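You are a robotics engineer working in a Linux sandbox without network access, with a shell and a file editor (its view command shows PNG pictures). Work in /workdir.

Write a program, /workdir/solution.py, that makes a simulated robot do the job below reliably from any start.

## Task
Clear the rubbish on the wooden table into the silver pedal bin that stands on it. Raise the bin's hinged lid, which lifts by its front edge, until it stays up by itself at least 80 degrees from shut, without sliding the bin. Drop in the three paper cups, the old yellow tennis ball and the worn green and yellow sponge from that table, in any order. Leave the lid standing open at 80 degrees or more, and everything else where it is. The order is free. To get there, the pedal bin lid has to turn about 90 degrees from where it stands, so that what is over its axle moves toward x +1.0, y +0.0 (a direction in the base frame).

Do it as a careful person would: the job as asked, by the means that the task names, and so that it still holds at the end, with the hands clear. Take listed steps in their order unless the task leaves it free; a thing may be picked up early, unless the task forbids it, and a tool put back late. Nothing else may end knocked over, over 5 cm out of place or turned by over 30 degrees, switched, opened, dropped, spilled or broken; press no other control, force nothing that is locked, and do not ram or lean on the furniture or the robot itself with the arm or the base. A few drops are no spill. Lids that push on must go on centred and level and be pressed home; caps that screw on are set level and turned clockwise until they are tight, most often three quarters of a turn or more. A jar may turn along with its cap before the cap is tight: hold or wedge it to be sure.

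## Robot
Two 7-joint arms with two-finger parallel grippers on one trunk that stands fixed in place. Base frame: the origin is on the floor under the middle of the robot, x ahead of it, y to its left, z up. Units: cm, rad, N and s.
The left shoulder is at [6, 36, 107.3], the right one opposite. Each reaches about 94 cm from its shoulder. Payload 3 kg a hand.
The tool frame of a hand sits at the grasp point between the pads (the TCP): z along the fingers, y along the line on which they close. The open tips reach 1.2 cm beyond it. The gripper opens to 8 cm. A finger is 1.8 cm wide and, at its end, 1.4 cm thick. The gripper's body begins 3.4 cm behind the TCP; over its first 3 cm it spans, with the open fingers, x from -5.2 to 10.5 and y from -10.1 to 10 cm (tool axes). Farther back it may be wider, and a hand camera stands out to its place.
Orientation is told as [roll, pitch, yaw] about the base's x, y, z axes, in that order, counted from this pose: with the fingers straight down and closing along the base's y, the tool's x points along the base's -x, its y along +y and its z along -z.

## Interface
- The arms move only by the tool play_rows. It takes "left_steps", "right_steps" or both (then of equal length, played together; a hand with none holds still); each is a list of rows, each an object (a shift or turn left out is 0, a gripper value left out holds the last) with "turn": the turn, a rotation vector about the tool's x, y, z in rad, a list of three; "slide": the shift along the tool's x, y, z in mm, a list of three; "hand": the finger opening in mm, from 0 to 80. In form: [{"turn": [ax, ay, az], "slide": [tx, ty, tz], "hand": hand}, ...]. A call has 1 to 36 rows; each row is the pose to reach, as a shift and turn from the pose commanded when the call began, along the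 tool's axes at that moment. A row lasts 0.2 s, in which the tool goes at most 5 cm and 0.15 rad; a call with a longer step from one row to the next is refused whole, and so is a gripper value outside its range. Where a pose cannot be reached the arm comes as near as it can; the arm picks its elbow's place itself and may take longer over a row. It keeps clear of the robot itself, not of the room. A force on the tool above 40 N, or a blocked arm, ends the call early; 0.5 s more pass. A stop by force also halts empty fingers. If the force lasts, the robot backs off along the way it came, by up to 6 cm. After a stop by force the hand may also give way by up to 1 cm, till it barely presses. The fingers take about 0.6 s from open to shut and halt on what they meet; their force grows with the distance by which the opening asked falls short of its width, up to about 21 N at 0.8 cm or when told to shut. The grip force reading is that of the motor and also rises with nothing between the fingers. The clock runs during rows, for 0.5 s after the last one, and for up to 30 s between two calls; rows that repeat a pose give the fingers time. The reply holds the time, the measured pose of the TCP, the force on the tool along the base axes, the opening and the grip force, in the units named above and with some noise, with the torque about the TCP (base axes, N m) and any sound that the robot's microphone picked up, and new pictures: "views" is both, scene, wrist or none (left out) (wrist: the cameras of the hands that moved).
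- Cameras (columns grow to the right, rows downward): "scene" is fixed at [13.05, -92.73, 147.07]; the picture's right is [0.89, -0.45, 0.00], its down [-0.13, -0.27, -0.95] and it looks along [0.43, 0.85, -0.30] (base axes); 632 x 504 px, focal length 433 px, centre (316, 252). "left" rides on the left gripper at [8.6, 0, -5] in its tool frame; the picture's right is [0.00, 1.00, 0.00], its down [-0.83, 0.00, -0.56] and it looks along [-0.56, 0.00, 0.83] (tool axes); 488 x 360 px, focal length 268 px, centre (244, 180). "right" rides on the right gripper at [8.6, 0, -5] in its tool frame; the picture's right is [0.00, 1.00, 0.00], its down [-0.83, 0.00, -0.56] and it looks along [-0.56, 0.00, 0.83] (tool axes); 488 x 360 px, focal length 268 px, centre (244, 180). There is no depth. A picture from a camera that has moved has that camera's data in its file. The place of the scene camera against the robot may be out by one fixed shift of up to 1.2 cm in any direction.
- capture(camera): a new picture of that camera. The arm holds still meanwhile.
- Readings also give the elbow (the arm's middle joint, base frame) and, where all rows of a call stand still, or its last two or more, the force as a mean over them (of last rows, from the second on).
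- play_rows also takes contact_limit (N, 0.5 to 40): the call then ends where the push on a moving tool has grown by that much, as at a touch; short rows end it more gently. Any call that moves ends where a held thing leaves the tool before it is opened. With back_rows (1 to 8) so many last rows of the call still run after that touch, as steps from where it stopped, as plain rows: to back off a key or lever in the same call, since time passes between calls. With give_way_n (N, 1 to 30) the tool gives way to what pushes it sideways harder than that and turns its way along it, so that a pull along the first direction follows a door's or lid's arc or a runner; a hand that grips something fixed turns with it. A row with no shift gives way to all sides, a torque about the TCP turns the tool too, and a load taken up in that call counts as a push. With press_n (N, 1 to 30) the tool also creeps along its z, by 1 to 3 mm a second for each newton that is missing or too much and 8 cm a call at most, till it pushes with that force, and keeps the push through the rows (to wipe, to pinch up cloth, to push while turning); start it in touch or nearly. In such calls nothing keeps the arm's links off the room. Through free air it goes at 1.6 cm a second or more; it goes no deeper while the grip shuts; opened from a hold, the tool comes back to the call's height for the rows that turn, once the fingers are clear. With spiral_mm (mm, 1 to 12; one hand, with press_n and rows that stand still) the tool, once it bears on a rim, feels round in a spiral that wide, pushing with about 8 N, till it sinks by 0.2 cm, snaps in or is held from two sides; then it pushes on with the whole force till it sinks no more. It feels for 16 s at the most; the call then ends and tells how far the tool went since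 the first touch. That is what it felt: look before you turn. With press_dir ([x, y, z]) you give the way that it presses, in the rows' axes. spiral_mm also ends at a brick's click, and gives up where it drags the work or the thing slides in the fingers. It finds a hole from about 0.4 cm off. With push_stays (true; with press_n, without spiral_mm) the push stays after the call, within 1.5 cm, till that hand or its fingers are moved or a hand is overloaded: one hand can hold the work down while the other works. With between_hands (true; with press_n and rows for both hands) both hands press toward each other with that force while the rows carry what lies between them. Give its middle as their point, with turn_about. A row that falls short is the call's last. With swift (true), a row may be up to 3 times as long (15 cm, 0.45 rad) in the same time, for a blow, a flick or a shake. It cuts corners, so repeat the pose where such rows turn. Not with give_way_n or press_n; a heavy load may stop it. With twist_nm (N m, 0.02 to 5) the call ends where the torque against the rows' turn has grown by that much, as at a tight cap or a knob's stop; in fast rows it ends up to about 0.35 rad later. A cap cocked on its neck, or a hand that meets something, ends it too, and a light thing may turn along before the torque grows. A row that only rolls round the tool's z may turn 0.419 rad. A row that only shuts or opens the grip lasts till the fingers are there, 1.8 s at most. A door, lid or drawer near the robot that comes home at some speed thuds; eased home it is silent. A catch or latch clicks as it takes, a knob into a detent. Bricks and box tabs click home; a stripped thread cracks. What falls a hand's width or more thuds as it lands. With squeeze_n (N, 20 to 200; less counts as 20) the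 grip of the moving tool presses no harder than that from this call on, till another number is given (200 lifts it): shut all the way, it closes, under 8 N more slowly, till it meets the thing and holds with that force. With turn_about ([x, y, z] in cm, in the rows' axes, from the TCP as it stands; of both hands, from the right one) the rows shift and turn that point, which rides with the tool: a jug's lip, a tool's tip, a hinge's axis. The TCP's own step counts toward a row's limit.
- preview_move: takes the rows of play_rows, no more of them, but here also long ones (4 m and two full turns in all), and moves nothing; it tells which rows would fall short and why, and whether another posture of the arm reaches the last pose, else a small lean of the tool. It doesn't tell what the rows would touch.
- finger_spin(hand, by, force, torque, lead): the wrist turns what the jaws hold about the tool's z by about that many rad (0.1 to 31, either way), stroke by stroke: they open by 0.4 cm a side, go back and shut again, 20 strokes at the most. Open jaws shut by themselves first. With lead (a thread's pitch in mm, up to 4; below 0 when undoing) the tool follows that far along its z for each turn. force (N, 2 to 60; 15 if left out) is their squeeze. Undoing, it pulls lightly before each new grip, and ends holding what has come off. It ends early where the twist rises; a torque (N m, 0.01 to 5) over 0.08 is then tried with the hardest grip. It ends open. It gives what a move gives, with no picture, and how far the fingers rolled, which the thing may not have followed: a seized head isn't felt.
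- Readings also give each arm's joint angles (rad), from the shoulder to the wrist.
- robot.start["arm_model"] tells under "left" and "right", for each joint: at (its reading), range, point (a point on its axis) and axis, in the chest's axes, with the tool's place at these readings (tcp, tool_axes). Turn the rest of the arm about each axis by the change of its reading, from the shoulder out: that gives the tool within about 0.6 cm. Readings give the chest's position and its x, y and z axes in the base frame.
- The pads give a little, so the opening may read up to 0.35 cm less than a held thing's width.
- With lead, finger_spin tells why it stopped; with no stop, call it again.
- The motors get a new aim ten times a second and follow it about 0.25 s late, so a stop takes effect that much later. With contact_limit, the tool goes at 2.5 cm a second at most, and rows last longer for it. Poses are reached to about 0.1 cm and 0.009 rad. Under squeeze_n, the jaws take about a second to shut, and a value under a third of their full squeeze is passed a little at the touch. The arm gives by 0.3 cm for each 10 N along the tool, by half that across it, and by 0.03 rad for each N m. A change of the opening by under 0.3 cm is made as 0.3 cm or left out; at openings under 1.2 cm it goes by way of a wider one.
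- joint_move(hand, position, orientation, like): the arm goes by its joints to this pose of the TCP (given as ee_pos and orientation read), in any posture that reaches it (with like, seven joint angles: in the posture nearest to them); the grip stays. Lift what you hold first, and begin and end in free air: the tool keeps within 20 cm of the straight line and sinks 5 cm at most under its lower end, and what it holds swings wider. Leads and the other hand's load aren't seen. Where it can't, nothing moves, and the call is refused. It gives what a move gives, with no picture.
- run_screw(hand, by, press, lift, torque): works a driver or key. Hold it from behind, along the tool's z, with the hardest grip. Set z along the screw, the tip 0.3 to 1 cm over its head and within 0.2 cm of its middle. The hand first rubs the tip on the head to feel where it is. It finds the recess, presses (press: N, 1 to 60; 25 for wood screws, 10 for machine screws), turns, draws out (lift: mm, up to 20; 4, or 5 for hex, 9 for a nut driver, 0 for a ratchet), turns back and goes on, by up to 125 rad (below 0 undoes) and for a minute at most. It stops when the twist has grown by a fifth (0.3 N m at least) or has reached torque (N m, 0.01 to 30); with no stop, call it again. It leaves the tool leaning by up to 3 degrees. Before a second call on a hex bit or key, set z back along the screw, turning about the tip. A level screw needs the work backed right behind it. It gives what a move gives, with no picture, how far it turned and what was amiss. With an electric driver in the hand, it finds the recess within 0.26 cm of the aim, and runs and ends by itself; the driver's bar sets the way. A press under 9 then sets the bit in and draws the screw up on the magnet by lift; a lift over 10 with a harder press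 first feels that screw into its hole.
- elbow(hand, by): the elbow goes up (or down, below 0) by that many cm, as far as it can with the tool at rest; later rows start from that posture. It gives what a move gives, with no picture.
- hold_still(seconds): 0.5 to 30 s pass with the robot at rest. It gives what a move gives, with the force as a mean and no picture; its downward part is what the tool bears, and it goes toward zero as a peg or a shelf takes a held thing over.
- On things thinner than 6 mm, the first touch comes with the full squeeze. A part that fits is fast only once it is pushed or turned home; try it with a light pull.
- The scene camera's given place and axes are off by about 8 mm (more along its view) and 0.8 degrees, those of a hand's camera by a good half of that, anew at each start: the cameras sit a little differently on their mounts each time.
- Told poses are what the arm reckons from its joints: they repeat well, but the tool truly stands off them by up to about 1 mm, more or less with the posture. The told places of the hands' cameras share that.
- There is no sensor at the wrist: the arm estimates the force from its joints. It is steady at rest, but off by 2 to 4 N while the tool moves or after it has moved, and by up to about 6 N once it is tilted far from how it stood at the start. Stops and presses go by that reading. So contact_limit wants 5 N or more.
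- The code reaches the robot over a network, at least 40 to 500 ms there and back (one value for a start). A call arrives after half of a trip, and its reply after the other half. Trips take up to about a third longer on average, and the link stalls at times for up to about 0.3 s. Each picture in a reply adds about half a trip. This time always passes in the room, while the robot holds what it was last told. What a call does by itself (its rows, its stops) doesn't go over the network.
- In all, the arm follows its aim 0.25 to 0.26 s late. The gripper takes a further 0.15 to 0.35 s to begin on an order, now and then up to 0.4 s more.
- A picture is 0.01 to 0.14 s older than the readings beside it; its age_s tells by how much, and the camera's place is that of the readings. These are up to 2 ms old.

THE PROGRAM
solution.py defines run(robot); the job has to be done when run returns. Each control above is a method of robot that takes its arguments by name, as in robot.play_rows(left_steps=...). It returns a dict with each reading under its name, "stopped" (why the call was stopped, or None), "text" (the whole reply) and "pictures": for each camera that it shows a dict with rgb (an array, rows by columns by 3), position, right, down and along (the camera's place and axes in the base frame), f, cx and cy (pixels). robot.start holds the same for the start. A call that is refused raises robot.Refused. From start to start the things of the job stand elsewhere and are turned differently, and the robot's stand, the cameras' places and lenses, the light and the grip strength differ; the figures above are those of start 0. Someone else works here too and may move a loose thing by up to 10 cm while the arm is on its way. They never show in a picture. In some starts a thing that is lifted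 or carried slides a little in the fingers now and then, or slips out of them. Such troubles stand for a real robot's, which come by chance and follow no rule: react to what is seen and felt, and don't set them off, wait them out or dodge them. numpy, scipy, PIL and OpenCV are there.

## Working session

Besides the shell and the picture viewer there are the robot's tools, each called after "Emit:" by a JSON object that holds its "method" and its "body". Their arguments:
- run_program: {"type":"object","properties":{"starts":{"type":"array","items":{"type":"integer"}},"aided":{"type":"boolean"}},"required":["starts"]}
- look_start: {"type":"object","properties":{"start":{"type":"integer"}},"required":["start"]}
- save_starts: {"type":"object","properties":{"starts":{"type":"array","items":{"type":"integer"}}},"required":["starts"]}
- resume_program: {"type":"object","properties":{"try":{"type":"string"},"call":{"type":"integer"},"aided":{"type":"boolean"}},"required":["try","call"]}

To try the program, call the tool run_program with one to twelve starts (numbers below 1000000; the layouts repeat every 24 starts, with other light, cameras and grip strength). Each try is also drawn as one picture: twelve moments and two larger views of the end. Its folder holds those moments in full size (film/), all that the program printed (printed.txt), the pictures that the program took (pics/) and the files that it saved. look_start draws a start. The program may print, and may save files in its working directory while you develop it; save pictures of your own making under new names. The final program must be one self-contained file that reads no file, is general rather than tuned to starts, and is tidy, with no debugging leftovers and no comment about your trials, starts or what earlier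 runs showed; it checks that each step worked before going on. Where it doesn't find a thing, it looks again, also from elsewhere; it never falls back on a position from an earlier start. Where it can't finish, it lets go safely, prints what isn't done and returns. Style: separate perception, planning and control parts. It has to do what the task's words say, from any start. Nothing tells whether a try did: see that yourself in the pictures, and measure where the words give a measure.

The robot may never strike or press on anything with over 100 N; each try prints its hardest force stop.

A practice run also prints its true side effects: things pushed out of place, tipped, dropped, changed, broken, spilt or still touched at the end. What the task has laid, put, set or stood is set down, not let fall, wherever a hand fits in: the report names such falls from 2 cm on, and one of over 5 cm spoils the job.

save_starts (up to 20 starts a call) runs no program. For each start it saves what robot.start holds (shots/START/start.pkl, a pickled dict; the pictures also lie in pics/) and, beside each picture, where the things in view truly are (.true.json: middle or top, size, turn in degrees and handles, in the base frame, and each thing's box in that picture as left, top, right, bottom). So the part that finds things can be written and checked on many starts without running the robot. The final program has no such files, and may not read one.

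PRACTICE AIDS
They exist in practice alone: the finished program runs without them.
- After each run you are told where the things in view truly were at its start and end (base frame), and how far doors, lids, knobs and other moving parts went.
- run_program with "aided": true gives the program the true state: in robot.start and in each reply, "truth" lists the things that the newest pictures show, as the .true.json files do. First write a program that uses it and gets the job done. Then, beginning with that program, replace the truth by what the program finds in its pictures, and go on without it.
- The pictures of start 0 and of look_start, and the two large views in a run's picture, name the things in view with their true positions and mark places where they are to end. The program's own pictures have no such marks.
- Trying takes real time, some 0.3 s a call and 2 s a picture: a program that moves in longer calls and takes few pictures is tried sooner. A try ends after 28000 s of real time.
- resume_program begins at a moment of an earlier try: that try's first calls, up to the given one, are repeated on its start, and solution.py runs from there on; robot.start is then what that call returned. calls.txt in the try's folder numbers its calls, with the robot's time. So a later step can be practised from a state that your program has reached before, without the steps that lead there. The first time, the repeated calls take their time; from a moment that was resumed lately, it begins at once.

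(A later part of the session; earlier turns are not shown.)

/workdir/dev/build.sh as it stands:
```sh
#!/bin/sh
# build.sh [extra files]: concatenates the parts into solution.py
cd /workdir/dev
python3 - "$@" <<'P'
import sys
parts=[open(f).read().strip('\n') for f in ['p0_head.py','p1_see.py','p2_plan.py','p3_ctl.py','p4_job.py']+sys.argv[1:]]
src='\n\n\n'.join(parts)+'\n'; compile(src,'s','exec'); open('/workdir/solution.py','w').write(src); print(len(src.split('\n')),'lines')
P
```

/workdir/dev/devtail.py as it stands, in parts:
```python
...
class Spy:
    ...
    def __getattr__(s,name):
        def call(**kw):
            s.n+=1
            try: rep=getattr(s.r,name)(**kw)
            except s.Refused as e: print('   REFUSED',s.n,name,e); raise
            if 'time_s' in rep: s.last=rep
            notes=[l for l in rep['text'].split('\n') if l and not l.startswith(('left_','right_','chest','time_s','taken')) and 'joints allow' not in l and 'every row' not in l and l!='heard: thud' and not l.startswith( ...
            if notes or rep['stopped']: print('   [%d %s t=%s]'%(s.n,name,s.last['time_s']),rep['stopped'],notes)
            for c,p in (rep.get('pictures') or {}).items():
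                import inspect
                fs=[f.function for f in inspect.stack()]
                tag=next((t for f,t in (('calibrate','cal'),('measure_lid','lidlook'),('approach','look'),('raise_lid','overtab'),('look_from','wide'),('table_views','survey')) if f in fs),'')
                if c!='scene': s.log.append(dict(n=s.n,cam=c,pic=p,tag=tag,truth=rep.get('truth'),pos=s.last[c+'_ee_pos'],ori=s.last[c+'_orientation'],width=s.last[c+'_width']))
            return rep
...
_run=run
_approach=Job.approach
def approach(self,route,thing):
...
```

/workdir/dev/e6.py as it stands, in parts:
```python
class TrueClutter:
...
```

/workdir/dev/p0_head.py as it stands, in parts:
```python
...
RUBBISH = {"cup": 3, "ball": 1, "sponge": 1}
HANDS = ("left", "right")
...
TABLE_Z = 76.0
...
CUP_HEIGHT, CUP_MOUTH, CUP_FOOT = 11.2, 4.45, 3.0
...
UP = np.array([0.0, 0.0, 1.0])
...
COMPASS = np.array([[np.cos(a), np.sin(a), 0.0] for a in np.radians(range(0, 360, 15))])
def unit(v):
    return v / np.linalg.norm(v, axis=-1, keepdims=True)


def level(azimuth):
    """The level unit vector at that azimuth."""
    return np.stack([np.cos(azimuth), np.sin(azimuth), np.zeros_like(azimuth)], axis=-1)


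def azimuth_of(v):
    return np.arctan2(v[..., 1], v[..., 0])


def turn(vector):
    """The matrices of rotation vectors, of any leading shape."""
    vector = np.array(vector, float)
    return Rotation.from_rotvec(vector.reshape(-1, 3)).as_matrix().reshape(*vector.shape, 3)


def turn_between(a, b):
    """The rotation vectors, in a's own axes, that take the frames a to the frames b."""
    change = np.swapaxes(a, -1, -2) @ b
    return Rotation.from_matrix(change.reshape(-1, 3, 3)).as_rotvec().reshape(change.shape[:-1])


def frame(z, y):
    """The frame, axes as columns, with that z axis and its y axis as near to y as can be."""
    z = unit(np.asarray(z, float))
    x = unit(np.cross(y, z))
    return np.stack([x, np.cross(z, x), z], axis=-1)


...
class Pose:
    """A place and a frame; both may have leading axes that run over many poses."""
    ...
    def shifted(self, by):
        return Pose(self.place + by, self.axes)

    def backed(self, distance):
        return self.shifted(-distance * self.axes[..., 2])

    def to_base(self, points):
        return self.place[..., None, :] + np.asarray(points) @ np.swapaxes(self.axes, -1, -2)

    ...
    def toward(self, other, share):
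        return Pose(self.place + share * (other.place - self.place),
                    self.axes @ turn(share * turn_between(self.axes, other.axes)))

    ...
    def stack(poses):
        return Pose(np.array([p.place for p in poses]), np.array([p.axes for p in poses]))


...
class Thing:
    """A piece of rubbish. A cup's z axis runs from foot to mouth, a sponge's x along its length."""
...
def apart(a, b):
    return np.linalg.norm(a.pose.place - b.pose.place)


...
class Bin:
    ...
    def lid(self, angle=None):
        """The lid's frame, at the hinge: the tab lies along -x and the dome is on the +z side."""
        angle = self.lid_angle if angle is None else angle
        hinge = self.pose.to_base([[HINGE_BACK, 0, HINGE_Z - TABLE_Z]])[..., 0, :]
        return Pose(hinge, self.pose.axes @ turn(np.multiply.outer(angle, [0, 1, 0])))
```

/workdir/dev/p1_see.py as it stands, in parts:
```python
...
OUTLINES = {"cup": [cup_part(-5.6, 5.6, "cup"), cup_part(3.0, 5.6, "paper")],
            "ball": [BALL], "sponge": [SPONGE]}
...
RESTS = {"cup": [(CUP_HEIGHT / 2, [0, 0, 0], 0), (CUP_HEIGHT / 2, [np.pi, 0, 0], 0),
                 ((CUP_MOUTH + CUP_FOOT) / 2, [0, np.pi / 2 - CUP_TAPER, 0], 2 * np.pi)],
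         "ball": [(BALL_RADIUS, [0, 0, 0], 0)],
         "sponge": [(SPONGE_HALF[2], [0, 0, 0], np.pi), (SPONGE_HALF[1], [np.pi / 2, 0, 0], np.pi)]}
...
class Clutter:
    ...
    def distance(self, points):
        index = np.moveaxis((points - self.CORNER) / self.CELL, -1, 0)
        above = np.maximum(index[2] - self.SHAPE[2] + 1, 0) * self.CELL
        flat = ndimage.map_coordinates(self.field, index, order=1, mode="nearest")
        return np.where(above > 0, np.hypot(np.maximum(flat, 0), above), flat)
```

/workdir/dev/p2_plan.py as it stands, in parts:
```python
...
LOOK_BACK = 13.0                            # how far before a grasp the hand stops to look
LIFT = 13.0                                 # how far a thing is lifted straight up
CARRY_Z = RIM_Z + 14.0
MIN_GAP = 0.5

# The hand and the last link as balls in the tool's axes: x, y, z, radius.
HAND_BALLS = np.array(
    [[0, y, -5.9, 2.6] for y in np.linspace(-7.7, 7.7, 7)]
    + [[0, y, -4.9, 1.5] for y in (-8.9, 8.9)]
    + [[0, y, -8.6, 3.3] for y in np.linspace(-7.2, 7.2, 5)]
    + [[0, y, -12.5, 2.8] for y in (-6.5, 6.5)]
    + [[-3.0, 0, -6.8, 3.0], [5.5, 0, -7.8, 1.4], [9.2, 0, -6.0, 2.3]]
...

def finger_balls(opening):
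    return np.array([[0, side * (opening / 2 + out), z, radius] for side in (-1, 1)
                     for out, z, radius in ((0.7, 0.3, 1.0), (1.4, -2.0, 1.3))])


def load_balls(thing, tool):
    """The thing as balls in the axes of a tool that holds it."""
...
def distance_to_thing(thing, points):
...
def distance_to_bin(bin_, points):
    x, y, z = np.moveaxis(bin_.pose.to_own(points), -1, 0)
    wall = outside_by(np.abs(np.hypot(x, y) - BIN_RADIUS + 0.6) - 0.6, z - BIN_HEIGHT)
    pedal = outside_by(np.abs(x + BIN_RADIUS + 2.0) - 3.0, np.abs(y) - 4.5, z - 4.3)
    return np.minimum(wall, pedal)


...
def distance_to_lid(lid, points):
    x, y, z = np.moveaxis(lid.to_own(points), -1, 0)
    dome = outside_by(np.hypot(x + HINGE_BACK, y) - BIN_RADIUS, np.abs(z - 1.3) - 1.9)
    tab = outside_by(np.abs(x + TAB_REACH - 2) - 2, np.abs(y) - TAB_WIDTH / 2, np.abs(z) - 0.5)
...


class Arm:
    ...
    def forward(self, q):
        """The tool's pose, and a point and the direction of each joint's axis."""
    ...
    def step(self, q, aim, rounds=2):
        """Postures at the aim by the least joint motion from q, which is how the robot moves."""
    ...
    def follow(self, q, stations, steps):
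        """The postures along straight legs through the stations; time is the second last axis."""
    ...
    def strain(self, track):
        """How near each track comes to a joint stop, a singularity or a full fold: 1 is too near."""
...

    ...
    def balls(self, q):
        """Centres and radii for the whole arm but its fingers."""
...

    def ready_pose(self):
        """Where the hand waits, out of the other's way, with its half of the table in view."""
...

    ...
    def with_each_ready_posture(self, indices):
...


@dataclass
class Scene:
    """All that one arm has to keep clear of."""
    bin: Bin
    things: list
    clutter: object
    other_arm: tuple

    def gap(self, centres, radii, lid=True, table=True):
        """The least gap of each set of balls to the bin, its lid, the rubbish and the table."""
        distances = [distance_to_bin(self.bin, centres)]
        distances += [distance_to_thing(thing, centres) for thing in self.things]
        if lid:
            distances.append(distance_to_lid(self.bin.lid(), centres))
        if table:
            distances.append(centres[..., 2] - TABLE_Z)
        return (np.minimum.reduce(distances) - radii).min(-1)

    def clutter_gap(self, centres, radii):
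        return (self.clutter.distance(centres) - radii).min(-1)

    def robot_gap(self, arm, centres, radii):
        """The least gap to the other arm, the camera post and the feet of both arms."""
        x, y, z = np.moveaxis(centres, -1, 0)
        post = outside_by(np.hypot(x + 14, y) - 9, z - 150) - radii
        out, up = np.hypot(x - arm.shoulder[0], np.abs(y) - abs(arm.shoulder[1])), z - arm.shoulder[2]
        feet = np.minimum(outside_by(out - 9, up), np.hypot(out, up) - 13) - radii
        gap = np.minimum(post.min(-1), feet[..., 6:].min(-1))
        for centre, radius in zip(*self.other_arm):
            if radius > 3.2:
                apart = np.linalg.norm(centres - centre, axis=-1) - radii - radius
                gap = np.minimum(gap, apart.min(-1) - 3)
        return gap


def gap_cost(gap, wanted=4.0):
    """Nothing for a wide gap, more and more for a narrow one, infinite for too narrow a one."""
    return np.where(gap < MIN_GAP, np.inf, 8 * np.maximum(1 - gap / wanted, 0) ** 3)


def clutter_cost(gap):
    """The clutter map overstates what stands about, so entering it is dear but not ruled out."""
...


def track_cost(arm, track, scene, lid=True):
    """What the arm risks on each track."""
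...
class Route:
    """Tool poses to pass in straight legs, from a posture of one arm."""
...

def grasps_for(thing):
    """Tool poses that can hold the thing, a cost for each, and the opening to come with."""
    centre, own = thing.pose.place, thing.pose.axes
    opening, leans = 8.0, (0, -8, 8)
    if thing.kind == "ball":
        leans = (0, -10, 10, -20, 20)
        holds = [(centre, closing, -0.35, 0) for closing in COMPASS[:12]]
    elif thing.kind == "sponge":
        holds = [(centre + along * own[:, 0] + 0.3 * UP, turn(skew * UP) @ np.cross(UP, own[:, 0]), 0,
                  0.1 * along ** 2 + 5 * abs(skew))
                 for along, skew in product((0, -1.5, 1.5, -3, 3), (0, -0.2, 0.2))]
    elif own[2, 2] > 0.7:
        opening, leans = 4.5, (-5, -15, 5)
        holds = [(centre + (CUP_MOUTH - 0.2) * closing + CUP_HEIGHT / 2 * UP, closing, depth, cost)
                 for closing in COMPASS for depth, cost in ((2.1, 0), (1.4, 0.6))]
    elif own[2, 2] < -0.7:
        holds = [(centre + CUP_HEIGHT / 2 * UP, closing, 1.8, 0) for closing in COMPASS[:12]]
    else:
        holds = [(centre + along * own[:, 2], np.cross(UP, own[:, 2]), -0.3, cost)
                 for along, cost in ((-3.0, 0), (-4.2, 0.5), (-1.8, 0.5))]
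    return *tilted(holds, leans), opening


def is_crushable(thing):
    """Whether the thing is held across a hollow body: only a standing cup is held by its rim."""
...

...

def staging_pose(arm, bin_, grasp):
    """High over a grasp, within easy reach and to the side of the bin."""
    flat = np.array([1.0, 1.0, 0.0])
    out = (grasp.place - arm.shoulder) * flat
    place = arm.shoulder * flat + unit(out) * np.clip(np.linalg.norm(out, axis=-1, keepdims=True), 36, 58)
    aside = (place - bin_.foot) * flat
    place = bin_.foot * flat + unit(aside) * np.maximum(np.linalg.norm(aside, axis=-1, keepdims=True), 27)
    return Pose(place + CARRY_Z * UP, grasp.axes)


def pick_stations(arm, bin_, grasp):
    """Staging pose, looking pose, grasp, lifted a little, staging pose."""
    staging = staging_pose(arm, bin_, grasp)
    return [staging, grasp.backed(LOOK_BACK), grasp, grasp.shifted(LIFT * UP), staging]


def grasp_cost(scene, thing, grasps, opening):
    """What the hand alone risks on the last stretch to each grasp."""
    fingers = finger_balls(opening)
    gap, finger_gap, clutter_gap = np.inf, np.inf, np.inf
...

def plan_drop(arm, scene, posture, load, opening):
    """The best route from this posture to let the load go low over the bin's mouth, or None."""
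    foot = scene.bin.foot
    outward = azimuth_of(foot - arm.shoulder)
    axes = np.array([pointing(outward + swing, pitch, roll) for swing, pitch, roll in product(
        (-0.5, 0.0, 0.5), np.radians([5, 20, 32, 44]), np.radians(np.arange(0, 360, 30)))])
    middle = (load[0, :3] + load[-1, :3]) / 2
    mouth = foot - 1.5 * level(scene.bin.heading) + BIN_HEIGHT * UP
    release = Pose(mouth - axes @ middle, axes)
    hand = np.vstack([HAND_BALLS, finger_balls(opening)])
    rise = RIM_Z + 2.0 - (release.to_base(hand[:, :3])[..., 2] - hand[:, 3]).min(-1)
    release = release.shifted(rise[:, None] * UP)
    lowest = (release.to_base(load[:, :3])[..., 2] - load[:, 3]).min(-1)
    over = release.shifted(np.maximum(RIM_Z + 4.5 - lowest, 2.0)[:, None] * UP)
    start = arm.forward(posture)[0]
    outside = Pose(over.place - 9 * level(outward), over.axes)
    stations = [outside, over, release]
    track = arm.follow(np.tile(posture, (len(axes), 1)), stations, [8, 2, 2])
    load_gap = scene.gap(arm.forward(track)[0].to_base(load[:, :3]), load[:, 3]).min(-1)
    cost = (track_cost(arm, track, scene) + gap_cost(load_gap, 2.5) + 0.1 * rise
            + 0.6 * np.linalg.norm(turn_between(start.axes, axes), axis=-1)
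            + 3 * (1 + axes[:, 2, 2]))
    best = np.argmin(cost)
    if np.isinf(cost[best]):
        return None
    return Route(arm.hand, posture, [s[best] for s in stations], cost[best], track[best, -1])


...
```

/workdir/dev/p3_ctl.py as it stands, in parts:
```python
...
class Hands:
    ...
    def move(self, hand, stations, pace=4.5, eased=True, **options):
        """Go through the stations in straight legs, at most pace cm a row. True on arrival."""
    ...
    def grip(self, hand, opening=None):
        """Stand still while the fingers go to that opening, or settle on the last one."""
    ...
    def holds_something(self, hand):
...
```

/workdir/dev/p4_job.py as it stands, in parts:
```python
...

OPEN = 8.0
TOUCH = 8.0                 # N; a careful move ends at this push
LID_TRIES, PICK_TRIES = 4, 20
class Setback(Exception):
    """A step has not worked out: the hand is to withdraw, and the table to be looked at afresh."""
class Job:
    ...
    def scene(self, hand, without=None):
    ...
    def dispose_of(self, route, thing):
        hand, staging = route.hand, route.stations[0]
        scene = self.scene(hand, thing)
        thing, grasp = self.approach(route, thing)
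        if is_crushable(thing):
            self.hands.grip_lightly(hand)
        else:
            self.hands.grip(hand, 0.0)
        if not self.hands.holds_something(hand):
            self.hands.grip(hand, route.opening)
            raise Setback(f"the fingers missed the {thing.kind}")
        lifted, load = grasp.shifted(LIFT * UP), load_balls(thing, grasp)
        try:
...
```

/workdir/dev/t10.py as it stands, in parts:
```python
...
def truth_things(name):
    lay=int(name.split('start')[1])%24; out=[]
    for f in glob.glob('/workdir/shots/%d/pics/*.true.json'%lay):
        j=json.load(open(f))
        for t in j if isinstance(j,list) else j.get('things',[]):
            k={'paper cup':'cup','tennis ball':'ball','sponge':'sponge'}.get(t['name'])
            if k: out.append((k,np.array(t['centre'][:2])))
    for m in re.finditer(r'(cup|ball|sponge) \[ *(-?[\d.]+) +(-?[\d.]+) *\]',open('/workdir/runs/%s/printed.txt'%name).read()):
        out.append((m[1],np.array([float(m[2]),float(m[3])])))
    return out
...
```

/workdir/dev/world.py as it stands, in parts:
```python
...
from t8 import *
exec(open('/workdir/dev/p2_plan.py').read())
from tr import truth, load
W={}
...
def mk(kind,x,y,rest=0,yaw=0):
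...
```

```bash
cd /workdir/dev; cp p2_plan.py p2_v1.py; python3 - <<'E'
s=open('p2_plan.py').read()
a=s.index('def grasps_for'); b=s.index('def plan_drop')
s=s[:a]+'''@dataclass
class Hold:
    """Pads closing along a line through a point, the fingers going in along a way to a depth past it."""
    point: np.ndarray
    closing: np.ndarray
    way: np.ndarray
    depth: float
    cost: float = 0.0
    opening: float = OPEN
    leans: tuple = (0, -8, 8)


def holds_for(thing):
    centre, (x, y, z) = thing.pose.place, thing.pose.axes.T
    if thing.kind == "ball":
        return [Hold(centre, closing, -UP, -0.35, leans=(0, -10, 10, -20, 20)) for closing in COMPASS[:12]]
    if thing.kind == "sponge":
        return [Hold(centre + along * x + 0.3 * UP, turn(skew * UP) @ np.cross(UP, x), -UP, 0,
                     0.1 * along ** 2 + 5 * abs(skew))
                for along, skew in product((0, -1.5, 1.5, -3, 3), (0, -0.2, 0.2))]
    if z[2] < -0.7:
        return [Hold(centre - CUP_HEIGHT / 2 * z, closing, -UP, 1.8) for closing in COMPASS[:12]]
    by_rim = [Hold(centre + (CUP_MOUTH - 0.2) * out + CUP_HEIGHT / 2 * z, out, -z, depth, cost, PINCH, (-5, -15, 5))
              for out in COMPASS @ thing.pose.axes.T for depth, cost in ((2.1, 0), (1.4, 0.6))]
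    by_body = [Hold(centre + along * z, turn(skew * UP) @ np.cross(UP, z), -UP, depth,
                    0.3 * abs(along + 3) + 5 * abs(skew) - depth, leans=(0, -10, 10, -20, 20))
               for along, skew, depth in product((-4.5, -3.2, -2), (0, -0.2, 0.2), (-0.3, -0.8))]
    return by_rim if z[2] > 0.7 else by_rim + by_body


def grasps_for(thing):
    """Tool poses that can hold the thing, and for each a cost and the opening to come with."""
    rows = [(hold.point, flip * hold.closing, hold.way, hold.depth, hold.opening, flip * lean, pitch,
             hold.cost + 1.5 * pitch ** 2 + 8 * (lean - np.radians(hold.leans[0])) ** 2)
            for hold in holds_for(thing)
            for flip, pitch, lean in product((1, -1), np.radians(range(-50, 51, 10)), np.radians(hold.leans))]
    point, closing, way, depth, opening, lean, pitch, cost = map(np.array, zip(*rows))
    axes = frame(way, closing) @ turn(np.outer(lean, [1, 0, 0])) @ turn(np.outer(pitch, [0, 1, 0]))
    return Pose(point, axes).backed(-depth[:, None]), cost, opening


def grasp_cost(scene, thing, grasps, opening):
    """What the hand alone risks on the last stretch to each grasp."""
    fingers = finger_balls(opening)
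    gap, finger_gap, clutter_gap = np.inf, np.inf, np.inf
    for pose in (grasps, grasps.backed(3), grasps.backed(7)):
        hand, tips = pose.to_base(HAND_BALLS[:, :3]), pose.to_base(fingers[..., :3])
        gap = np.minimum(gap, scene.gap(hand, HAND_BALLS[:, 3]))
        finger_gap = np.minimum(finger_gap, scene.gap(tips, fingers[..., 3], table=False))
        clutter_gap = np.minimum(clutter_gap, scene.clutter_gap(hand, HAND_BALLS[:, 3]))
    own_gap = (distance_to_thing(thing, grasps.to_base(HAND_BALLS[:, :3])) - HAND_BALLS[:, 3]).min(-1)
    tips_z = grasps.to_base(fingers[..., :3])[..., 2] - fingers[..., 3]
    sound = (own_gap > 0.2) & (tips_z.min(-1) > TABLE_Z + 0.4)
    return (np.where(sound, 0, np.inf) + gap_cost(gap) + gap_cost(finger_gap, 2.0)
            + clutter_cost(clutter_gap))


def pick_stations(arm, bin_, grasps, back, wide):
    """A staging pose, the looking pose, the grasp, a pose a little over it and the staging pose.

    The staging pose is high over a point that lies back from the grasp, within easy reach, and wide
    of the bin's middle.
    """
    flat = np.array([1.0, 1.0, 0.0])
    out = (grasps.backed(back).place - arm.shoulder) * flat
    place = arm.shoulder * flat + unit(out) * np.clip(np.linalg.norm(out, axis=-1, keepdims=True), 36, 58 + back / 2)
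    aside = (place - bin_.foot) * flat
    place = bin_.foot * flat + unit(aside) * np.maximum(np.linalg.norm(aside, axis=-1, keepdims=True), wide)
    staging = Pose(place + CARRY_Z * UP, grasps.axes)
    return [staging, grasps.backed(LOOK_BACK), grasps, grasps.backed(back / 3).shifted((LIFT - back / 4) * UP), staging]


def plan_picks(arm, scene, thing, tries=100, back=0.0, wide=27.0):
    """Routes on which this arm picks the thing up, the best first. The scene lacks that thing."""
    grasps, style, openings = grasps_for(thing)
    hand_cost = style + grasp_cost(scene, thing, grasps, openings)
    wrist = grasps.backed(20.7).place - arm.shoulder
    stretch = np.hypot(np.hypot(wrist[:, 0], wrist[:, 1]) - 8.8, wrist[:, 2])
    rank = (hand_cost + np.maximum(stretch - 67, 0) + np.maximum(28 - stretch, 0)
            + 0.3 * np.linalg.norm(turn_between(arm.ready_pose().axes, grasps.axes), axis=-1))
    chosen = [i for i in np.argsort(rank) if rank[i] < np.inf and stretch[i] < 76][:tries]
    if not chosen:
        return []
    index, postures = arm.with_each_ready_posture(chosen)
    stations = pick_stations(arm, scene.bin, grasps[index], back, wide)
    track = arm.follow(postures, stations, [8, 7, 2, 2, 7])
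    cost = hand_cost[index] + track_cost(arm, track, scene)
    tools = arm.forward(track[:, 18:])[0]
    load = load_balls(thing, grasps[index])[:, None]
    gap = replace(scene, things=[]).gap(tools.to_base(load[..., :3]), load[..., 3], table=False)
    cost += np.where(gap.min(-1) < -1, np.inf, 0)
    return [Route(arm.hand, postures[i], [s[i] for s in stations], cost[i], track[i, -1], openings[index[i]])
            for i in np.argsort(cost)[:5] if cost[i] < np.inf]


'''+s[b:]
s=s.replace('''def finger_balls(opening):
    return np.array([[0, side * (opening / 2 + out), z, radius] for side in (-1, 1)
                     for out, z, radius in ((0.7, 0.3, 1.0), (1.4, -2.0, 1.3))])''','''def finger_balls(opening):
    shut = np.array([[0, 0.7, 0.3, 1.0], [0, 1.4, -2.0, 1.3], [0, -0.7, 0.3, 1.0], [0, -1.4, -2.0, 1.3]])
    return shut + np.multiply.outer(opening / 2, np.sign(shut) * [0, 1, 0, 0])''')
s=s.replace('MIN_GAP = 0.5\n','MIN_GAP = 0.5\nOPEN, PINCH = 8.0, 4.5                      # finger openings: to go round a thing, round a cup\'s wall\n')
open('p2_plan.py','w').write(s)
s=open('p4_job.py').read().replace('OPEN = 8.0\n','').replace('if is_crushable(thing):','if thing.kind == "cup" and route.opening == OPEN:'); open('p4_job.py','w').write(s)
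E
cat > dg2.py <<'E'
from world import *
import re
cases=[(a[0],mk('cup',*a[1:])) for a in [(1,93,3),(1,91,0),(1,87,7),(1,90,6),(14,96,-23),(14,92,-19),(1,88,2),(19,88,-17),(6,90,-3),(13,93,20)]]
for l in open('lying0.txt'):
    m=re.match(r'(\d+) cup \[ *(-?\d+)\. +(-?\d+)\. *\].*yaw (-?\d+)',l)
    if m: cases.append((int(m[1]),mk('cup',float(m[2]),float(m[3]),2,float(m[4]))))
if __name__=='__main__':
  k=int(sys.argv[1])
  for lay,t in cases[:34][k::2]:
    _,b,cl,arms,oth,_=W[lay]; out=[]
    for tries,back,wide in ((100,0,27),(400,0,27),(400,0,40),(400,24,27),(400,24,40)):
        R=sum([plan_picks(arms[h],Scene(b,[],cl,oth[h]),t,tries,back,wide)[:1] for h in HANDS],[])
        out.append(min([(round(float(r.cost),1),float(r.opening)) for r in R],default=None))
    print(lay,t.pose.place[:2],t.pose.axes[2,2].round(1),out,flush=True)
E
cp o2.txt lying0.txt; export OMP_NUM_THREADS=1 OPENBLAS_NUM_THREADS=1; time (python3 dg2.py 0 > o1.txt 2>&1 &  python3 dg2.py 1 > o2.txt 2>&1; wait); cat o1.txt o2.txt
```

```text
1 [93.  3.] 1.0 [None, None, None, None, None]
1 [87.  7.] 1.0 [None, None, None, None, None]
14 [ 96. -23.] 1.0 [None, None, None, None, None]
1 [88.  2.] 1.0 [None, None, None, None, None]
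6 [90. -3.] 1.0 [(13.5, 4.5), (13.5, 4.5), (7.6, 4.5), None, None]
14 [ 56. -34.] 0.1 [(1.4, 8.0), (1.4, 8.0), (1.4, 8.0), (1.4, 8.0), (1.4, 8.0)]
19 [ 60. -35.] 0.1 [(4.5, 4.5), (4.5, 4.5), (4.5, 4.5), (6.9, 4.5), (7.3, 4.5)]
18 [50. 44.] 0.1 [(3.4, 4.5), (3.4, 4.5), (3.8, 4.5), (3.2, 4.5), (3.7, 4.5)]
19 [ 77. -27.] 0.1 [(1.9, 8.0), (1.9, 8.0), (1.7, 8.0), (2.5, 8.0), (2.2, 8.0)]
14 [ 71. -33.] 0.1 [(2.6, 8.0), (2.6, 8.0), (2.6, 8.0), (2.8, 8.0), (2.9, 8.0)]
15 [ 90. -22.] 0.1 [(6.3, 4.5), (6.3, 4.5), (10.9, 4.5), (8.5, 8.0), (22.1, 4.5)]
13 [ 90. -18.] 0.1 [(7.7, 8.0), (7.7, 8.0), (8.0, 8.0), (5.5, 8.0), (7.4, 8.0)]
17 [53. 41.] 0.1 [(2.9, 4.5), (2.9, 4.5), (2.8, 4.5), (2.8, 4.5), (3.3, 4.5)]
6 [91. -9.] 0.1 [None, None, None, None, None]
13 [ 77. -26.] 0.1 [(15.2, 4.5), (15.2, 4.5), (15.1, 4.5), (16.1, 4.5), (11.9, 4.5)]
6 [ 87. -13.] 0.1 [(2.8, 8.0), (2.8, 8.0), (2.6, 8.0), (2.4, 8.0), (2.3, 8.0)]
15 [66. 30.] 0.1 [(4.1, 4.5), (4.1, 4.5), (4.2, 4.5), (4.2, 4.5), (6.5, 4.5)]
1 [91.  0.] 1.0 [None, None, None, None, None]
1 [90.  6.] 1.0 [None, None, None, None, None]
14 [ 92. -19.] 1.0 [None, None, None, None, None]
19 [ 88. -17.] 1.0 [(13.5, 4.5), (13.5, 4.5), (7.9, 4.5), (12.6, 4.5), (12.9, 4.5)]
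13 [93. 20.] 1.0 [(11.2, 4.5), (11.2, 4.5), (11.3, 4.5), (11.2, 4.5), (11.3, 4.5)]
14 [ 90. -38.] 0.1 [(3.7, 4.5), (3.7, 4.5), (5.2, 4.5), (2.5, 4.5), (5.3, 4.5)]
17 [ 59. -18.] 0.1 [(4.9, 8.0), (4.9, 8.0), (5.4, 8.0), (4.9, 8.0), (7.3, 8.0)]
19 [ 71. -20.] 0.1 [None, None, None, None, None]
19 [ 80. -23.] 0.1 [(2.7, 8.0), (2.7, 8.0), (3.1, 8.0), (5.1, 8.0), (5.6, 8.0)]
6 [ 84. -10.] 0.1 [(4.8, 4.5), (4.8, 4.5), (4.5, 4.5), (4.8, 4.5), (4.4, 4.5)]
1 [67. -9.] 0.1 [(4.5, 4.5), (4.5, 4.5), (4.5, 4.5), (8.4, 4.5), (9.0, 4.5)]
11 [ 69. -26.] 0.1 [(7.1, 8.0), (7.1, 8.0), (4.9, 8.0), (5.8, 8.0), (5.2, 8.0)]
15 [ 68. -23.] 0.1 [(5.0, 8.0), (5.0, 8.0), (3.2, 8.0), (5.0, 8.0), (5.0, 8.0)]
12 [ 63. -26.] 0.1 [(5.7, 8.0), (5.7, 8.0), (4.2, 8.0), (4.3, 8.0), (5.2, 8.0)]
16 [ 69. -35.] 0.1 [(6.3, 4.5), (6.3, 4.5), (7.9, 4.5), (7.3, 4.5), (7.2, 4.5)]
12 [ 69. -29.] 0.1 [(8.8, 8.0), (8.8, 8.0), (8.8, 8.0), (8.7, 8.0), (8.8, 8.0)]
11 [ 75. -26.] 0.1 [(3.7, 8.0), (3.7, 8.0), (2.6, 8.0), (3.8, 8.0), (3.0, 8.0)]
real	2m19.192s
user	4m12.958s
sys	0m2.736s
```

```bash
cd /workdir/dev; cat > dg3.py <<'E'
from world import *
def diag(lay,t,h='right',back=0,wide=40):
    _,b,cl,arms,oth,_=W[lay]
    arm=arms[h]; scene=Scene(b,[],cl,oth[h])
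    grasps,style,op=grasps_for(t); hc=style+grasp_cost(scene,t,grasps,op)
    wrist = grasps.backed(20.7).place - arm.shoulder
    stretch = np.hypot(np.hypot(wrist[:, 0], wrist[:, 1]) - 8.8, wrist[:, 2])
    ch=np.where(np.isfinite(hc)&(stretch<74))[0]
    if not len(ch): print(lay,t.pose.place,'none'); return
    index,post=arm.with_each_ready_posture(ch); st=pick_stations(arm,b,grasps[index],back,wide); tr=arm.follow(post,st,[8,7,2,2,7])
    c,r=arm.balls(tr); g=scene.gap(c,r)
    S=arm.strain(np.stack([tr,tr],2))
    err=np.linalg.norm(arm.forward(tr[:,16])[0].place-st[2].place,axis=-1)
    ok=(S[:,16]<1)&(g[:,16]>.5)&(err<.5)
    print(lay,t.pose.place[:2],'valid at grasp',ok.sum(),'of',len(ok))
    sc=np.maximum(S.max(1)-1,0)*3+np.maximum(.5-g.min(1),0)
    for i in [i for i in np.argsort(sc) if ok[i]][:3]:
        k=g[i].argmin(); d=np.stack([distance_to_bin(b,c[i,k])-r,distance_to_lid(b.lid(),c[i,k])-r]); w=np.unravel_index(d.argmin(),d.shape)
        print('   hc %.1f'%hc[index[i]],'z',st[2].axes[i][:,2],'gap %.1f at %d'%(g[i].min(),k),('bin','lid')[w[0]],'ball',w[1],'g@grasp %.1f'%g[i,16],'strain %.2f at %d'%(S[i].max(),S[i].argmax()),tr[i,S[i].argmax()],'jump %.2f'%np.abs(np.diff(tr[i],axis=0)).max())
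for a in [(1,93,3),(1,91,0),(1,88,2),(14,96,-23),(14,92,-19)]: diag(a[0],mk('cup',*a[1:]))
for a in [(1,87,7),(1,90,6)]: diag(a[0],mk('cup',*a[1:]),'left')
E
python3 dg3.py
```

```text
1 [93.  3.] valid at grasp 0 of 32
1 [91.  0.] valid at grasp 0 of 124
1 [88.  2.] valid at grasp 0 of 88
14 [ 96. -23.] valid at grasp 0 of 316
14 [ 92. -19.] valid at grasp 0 of 388
1 [87.   7.  81.6] none
1 [90.  6.] valid at grasp 0 of 12
```

```bash
cd /workdir/dev; cat > dg4.py <<'E'
from world import *
rng=np.random.default_rng(0)
def diag(lay,t):
  _,b,cl,arms,oth,_=W[lay]
  for h in HANDS:
    arm=arms[h]; scene=Scene(b,[],cl,oth[h])
    grasps,style,op=grasps_for(t); hc=style+grasp_cost(scene,t,grasps,op)
    wrist = grasps.backed(20.7).place - arm.shoulder
    stretch = np.hypot(np.hypot(wrist[:, 0], wrist[:, 1]) - 8.8, wrist[:, 2])
    ch=np.where(np.isfinite(hc)&(stretch<80))[0]
    if not len(ch): continue
    index=rng.choice(ch,4000); q=rng.uniform(arm.low,arm.high,(4000,7)); q[:,3]=1.3
    for _ in range(40): q=np.clip(arm.step(q,grasps[index],1),arm.low+.1,arm.high-.1)
    tool=arm.forward(q)[0]; err=np.linalg.norm(tool.place-grasps[index].place,axis=-1)+10*np.linalg.norm(turn_between(tool.axes,grasps[index].axes),axis=-1)
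    g=scene.gap(*arm.balls(q)); ok=(err<.3)
    best=np.argmax(np.where(ok,g,-99))
    print(lay,t.pose.place[:2],h,'reach',ok.sum(),'clear',(ok&(g>.5)).sum(),'best gap %.1f'%g[best],q[best],'stretch %.1f'%stretch[index[best]])
for a in [(1,93,3),(1,91,0),(1,88,2),(14,96,-23),(14,92,-19),(1,87,7),(1,90,6)]: diag(a[0],mk('cup',*a[1:]))
E
python3 dg4.py
```

```text
1 [93.  3.] left reach 0 clear 0 best gap 13.4 [ 2.76 -0.14  2.76  2.59  2.76 -0.48  1.98] stretch 79.6
1 [93.  3.] right reach 0 clear 0 best gap 0.9 [-0.11  1.63  1.2   0.8  -0.87  0.5  -3.55] stretch 75.7
1 [91.  0.] left reach 0 clear 0 best gap 13.5 [ 2.76 -1.6  -1.59  0.2  -1.59  1.38 -2.92] stretch 79.9
1 [91.  0.] right reach 0 clear 0 best gap -0.3 [-2.16 -1.03  2.16  0.8  -1.56 -0.48 -1.29] stretch 76.7
1 [88.  2.] left reach 0 clear 0 best gap -1.6 [ 0.77  1.34 -0.57  0.47  0.14  1.27 -1.72] stretch 79.5
1 [88.  2.] right reach 15 clear 0 best gap -4.1 [ 0.23  1.55  0.54  0.47 -0.33  0.33 -3.35] stretch 68.1
14 [ 96. -23.] right reach 45 clear 0 best gap 0.4 [-0.18  1.37  0.68  0.79  0.2   0.61 -1.4 ] stretch 69.7
14 [ 92. -19.] right reach 95 clear 0 best gap 0.0 [-0.16  1.2   0.52  0.99  0.51  0.76 -1.71] stretch 68.8
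1 [87.  7.] left reach 0 clear 0 best gap 20.4 [ 2.76 -1.26 -2.16  0.2   2.52 -0.48  1.38] stretch 74.5
1 [87.  7.] right reach 0 clear 0 best gap 23.0 [ 2.76 -1.63 -0.5   0.38 -1.2   2.42  0.15] stretch 78.7
1 [90.  6.] left reach 0 clear 0 best gap 40.4 [ 1.38  0.17  2.76  0.2  -0.58  1.91 -3.55] stretch 78.1
1 [90.  6.] right reach 0 clear 0 best gap 5.4 [-2.67 -1.63  1.6   0.37  2.4   0.91 -1.04] stretch 77.1
```

```bash
cd /workdir/dev; python3 - <<'E'
s=open('p2_plan.py').read()
a=s.index('def pick_stations'); b=s.index('    grasps, style, openings = grasps_for(thing)')
s=s[:a]+'''def staging_pose(arm, bin_, grasp):
    """High over a grasp, within easy reach and to the side of the bin."""
    flat = np.array([1.0, 1.0, 0.0])
    out = (grasp.place - arm.shoulder) * flat
    place = arm.shoulder * flat + unit(out) * np.clip(np.linalg.norm(out, axis=-1, keepdims=True), 36, 58)
    aside = (place - bin_.foot) * flat
    place = bin_.foot * flat + unit(aside) * np.maximum(np.linalg.norm(aside, axis=-1, keepdims=True), WIDE)
    return Pose(place + CARRY_Z * UP, grasp.axes)


def pick_stations(arm, bin_, grasp):
    """Staging pose, looking pose, grasp, lifted a little, staging pose."""
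    staging = staging_pose(arm, bin_, grasp)
    return [staging, grasp.backed(LOOK_BACK), grasp, grasp.shifted(LIFT * UP), staging]


def plan_picks(arm, scene, thing, tries=100):
    """Routes on which this arm picks the thing up, the best first. The scene lacks that thing."""
'''+s[b:]
s=s.replace('grasps[index], back, wide)','grasps[index])').replace('MIN_GAP = 0.5\n','MIN_GAP = 0.5\nWIDE = 27\n')
open('p2_plan.py','w').write(s)
E
cat > mc2.py <<'E'
from world import *
def sample_case(rng,mode):
  while True:
    lay,b,cl,arms,oth,things=list(W.values())[rng.integers(len(W))]
    kind={'lying':'cup','inverted':'cup','side':'sponge','dropsponge':'sponge','dropball':'ball'}.get(mode,mode)
    c=[t for t in things if t.kind==kind]; t=c[rng.integers(len(c))]
    p=t.pose.place.copy(); ax=t.pose.axes
    if mode in RUBBISH: p=p+rng.uniform(5,10)*level(rng.uniform(0,7))
    else:
        p=p+rng.uniform(0,15)*level(rng.uniform(0,7))
        h,tilt,_=RESTS[kind][{'lying':2,'inverted':1,'side':1}.get(mode,0)]; p[2]=TABLE_Z+h; ax=turn(rng.uniform(0,7)*UP)@turn(tilt)
    t=Thing(kind,Pose(p,ax)); P=t.pose.to_base(OUTLINES[kind][0].points); P=np.vstack([P,(P+p)/2])
    g=distance_to_bin(b,P).min()
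    if g<(1.0 if mode in RUBBISH else 0) or np.hypot(*(p-b.foot)[:2])<13 or tp.TrueClutter(b.foot).distance(P).min()<0.5 or p[0]<b.foot[0]-42: continue
    return lay,t,g
if __name__=='__main__':
  N=int(sys.argv[1])
  for mode in sys.argv[2:]:
    rng=np.random.default_rng(1); res=[]
    for _ in range(N):
        lay,t,g=sample_case(rng,mode); _,b,cl,arms,oth,_=W[lay]; row=[]
        for WIDE in (27,33,40):
            R=sum([plan_picks(arms[h],Scene(b,[],cl,oth[h]),t)[:1] for h in HANDS],[]); row.append(min([r.cost for r in R],default=np.inf))
        res.append(row)
        if min(row)>20: print('  ',mode,lay,t.pose.place[:2].round(),'rel',(t.pose.place-b.foot)[:2].round(),'gap %.1f'%g,'yaw %.0f'%np.degrees(azimuth_of(t.pose.axes[:,0 if t.kind=='sponge' else 2])),np.array(row))
    res=np.array(res); print(mode,'none',np.isinf(res).sum(0),'>8',(res>8).sum(0),'mean',np.minimum(res,15).mean(0),'best of',np.minimum(res.min(1),15).mean().round(2),flush=True)
E
export OMP_NUM_THREADS=1 OPENBLAS_NUM_THREADS=1; time (python3 mc2.py 60 cup lying inverted > o1.txt 2>&1 &  python3 mc2.py 60 dropball dropsponge side > o2.txt 2>&1; wait); cat o1.txt o2.txt
```

```text
Still running in the background as job /tmp/bash_jobs.1000/e44cd0efafce (pid 3497).
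```

```bash
cat /tmp/bash_jobs.1000/e44cd0efafce/stdout
```

```text
   cup 1 [90.  2.] rel [25. -8.] gap 9.0 yaw 0 [inf inf inf]
cup none [1 1 1] >8 [2 2 2] mean [1.17 1.17 1.17] best of 1.17
   lying 15 [67. 18.] rel [ 2. 18.] gap 2.0 yaw 8 [inf inf inf]
   lying 19 [ 72. -18.] rel [ 12. -13.] gap 2.0 yaw 33 [inf inf inf]
   lying 19 [ 91. -11.] rel [31. -6.] gap 11.8 yaw -167 [inf inf inf]
   lying 1 [92. -9.] rel [ 27. -19.] gap 14.6 yaw -55 [inf inf inf]
   lying 18 [51. -2.] rel [ -9. -17.] gap 0.1 yaw 53 [inf inf inf]
   lying 18 [70. -0.] rel [ 10. -15.] gap 0.7 yaw 3 [inf inf inf]
   lying 0 [ 84. -26.] rel [  9. -16.] gap 2.1 yaw 10 [inf inf inf]
lying none [7 7 7] >8 [10 10 10] mean [4.79 4.79 4.79] best of 4.79
   inverted 19 [ 91. -11.] rel [31. -6.] gap 14.3 yaw 103 [inf inf inf]
   inverted 1 [92. -9.] rel [ 27. -19.] gap 16.5 yaw -145 [inf inf inf]
   inverted 14 [ 92. -26.] rel [ 27. -16.] gap 14.6 yaw -64 [inf inf inf]
   inverted 13 [101.  34.] rel [26. 29.] gap 21.9 yaw -131 [inf inf inf]
   inverted 19 [ 90. -17.] rel [ 30. -12.] gap 15.2 yaw -45 [inf inf inf]
inverted none [5 5 5] >8 [6 6 6] mean [2.17 2.17 2.17] best of 2.17
   dropball 6 [85. 20.] rel [15. 10.] gap 2.4 yaw 0 [inf inf inf]
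   dropball 6 [92. 17.] rel [22.  7.] gap 7.6 yaw 0 [inf inf inf]
dropball none [2 2 2] >8 [4 4 4] mean [2.23 2.23 2.23] best of 2.23
dropsponge none [0 0 0] >8 [1 1 1] mean [1.38 1.38 1.38] best of 1.38
side none [0 0 0] >8 [1 1 1] mean [1.21 1.21 1.21] best of 1.21
```

```bash
cd /workdir/dev; sed -i 's/^WIDE = 27$//; s/keepdims=True), WIDE)/keepdims=True), 27)/' p2_plan.py; python3 - <<'E'
s=open('p2_plan.py').read().replace('MIN_GAP = 0.5\n\n','MIN_GAP = 0.5\n',1) if 'MIN_GAP = 0.5\n\nOPEN' in open('p2_plan.py').read() else open('p2_plan.py').read()
open('p2_plan.py','w').write(s)
s=open('devtail.py').read()
a=s.index('_approach=Job.approach')
s=s[:a]+'''_print=print
LINES=[]
def print(*a,**k):
    t=' '.join(map(str,a))
    if not t.startswith(('Dropped','The lid stands at 0','The rubbish is')): _print(t,**k)
_approach=Job.approach
def approach(self,route,thing):
    t,g=_approach(self,route,thing)
    LINES.append('%s %s up%.1f s%.2f/%.2f d%.1f %s c%.1f n%d tilt%.0f o%.1f'%(t.kind,t.pose.place[:2].round(1),t.pose.axes[2,2],thing.score,t.score,apart(t,thing),route.hand,route.cost,self.hands.robot.n,np.degrees(np.arccos(-g.axes[2,2])),route.opening))
    if route.cost>6 or t.pose.axes[2,2]<.9 or min(t.score,thing.score)<.42: print('  ',LINES[-1])
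    return t,g
Job.approach=approach
_raise=Job.raise_lid
def raise_lid(self,route):
    b=self.bin.foot; _raise(self,route); LINES.append('bin %s %s %.1f %s'%(b[:2].round(1),self.bin.foot[:2].round(1),np.degrees(self.bin.heading),route.hand))
Job.raise_lid=raise_lid
def run(robot):
    robot=Spy(robot)
    try: _run(robot)
    finally:
        pickle.dump(robot.log,open('log.pkl','wb')); open('lines.txt','w').write('\\n'.join(LINES)+'\\n')
'''
s=s.replace("l!='heard: thud'","not l.startswith('heard: thud')").replace("print('   [%d %s t=%s]'%(s.n,name,s.last['time_s']),rep['stopped'],notes)","print('   [%d %s]'%(s.n,name),(rep['stopped'] or '')[:90],notes or '',LINES[-1:] if rep['stopped'] else '')")
open('devtail.py','w').write(s)
s=open('t10.py').read().replace("open('/workdir/runs/%s/printed.txt'%name).read()","''.join(open(f).read() for f in glob.glob('/workdir/runs/%s/*.txt'%name))"); open('t10.py','w').write(s)
open('slip.py','w').write('''
import random,time as _t
random.seed(_t.time())
PLAN={'cup':[1,1,0],'ball':[int(random.random()<.4)],'sponge':[1]}; STATE={'k':None}
_go=Job.go
def go(self,hand,stations,way_out,**o):
    if STATE['k'] is not None and self.hands.holds_something(hand):
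        if STATE['k']==0:
            STATE['k']=None; self.way_out=way_out
            self.hands.move(hand,[self.hands.pose(hand).toward(stations[0],random.uniform(.3,1))])
            print('   staged slip at',self.hands.pose(hand).place.round(),'n',self.hands.robot.n)
            self.hands.grip(hand,8.0); self.hands.grip(hand,0.0); raise Setback('staged')
        STATE['k']-=1
    _go(self,hand,stations,way_out,**o)
Job.go=go
_d=Job.dispose_of
def d(self,route,thing):
    STATE['k']=random.choice([0,1,1,2]) if PLAN[thing.kind] and PLAN[thing.kind].pop(0) else None
    _d(self,route,thing)
Job.dispose_of=d
''')
E
head -12 p2_plan.py; ./build.sh devtail.py slip.py
```

```text
# ======================================================================================
# Planning
# ======================================================================================

TIP_CORNER = np.array([-0.9, 0.0, 1.2])     # of the shut fingers, on the side away from the camera
LOOK_BACK = 13.0                            # how far before a grasp the hand stops to look
LIFT = 13.0                                 # how far a thing is lifted straight up
CARRY_Z = RIM_Z + 14.0
MIN_GAP = 0.5
OPEN, PINCH = 8.0, 4.5                      # finger openings: to go round a thing, round a cup's wall

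# The hand and the last link as balls in the tool's axes: x, y, z, radius.
1320 lines
```

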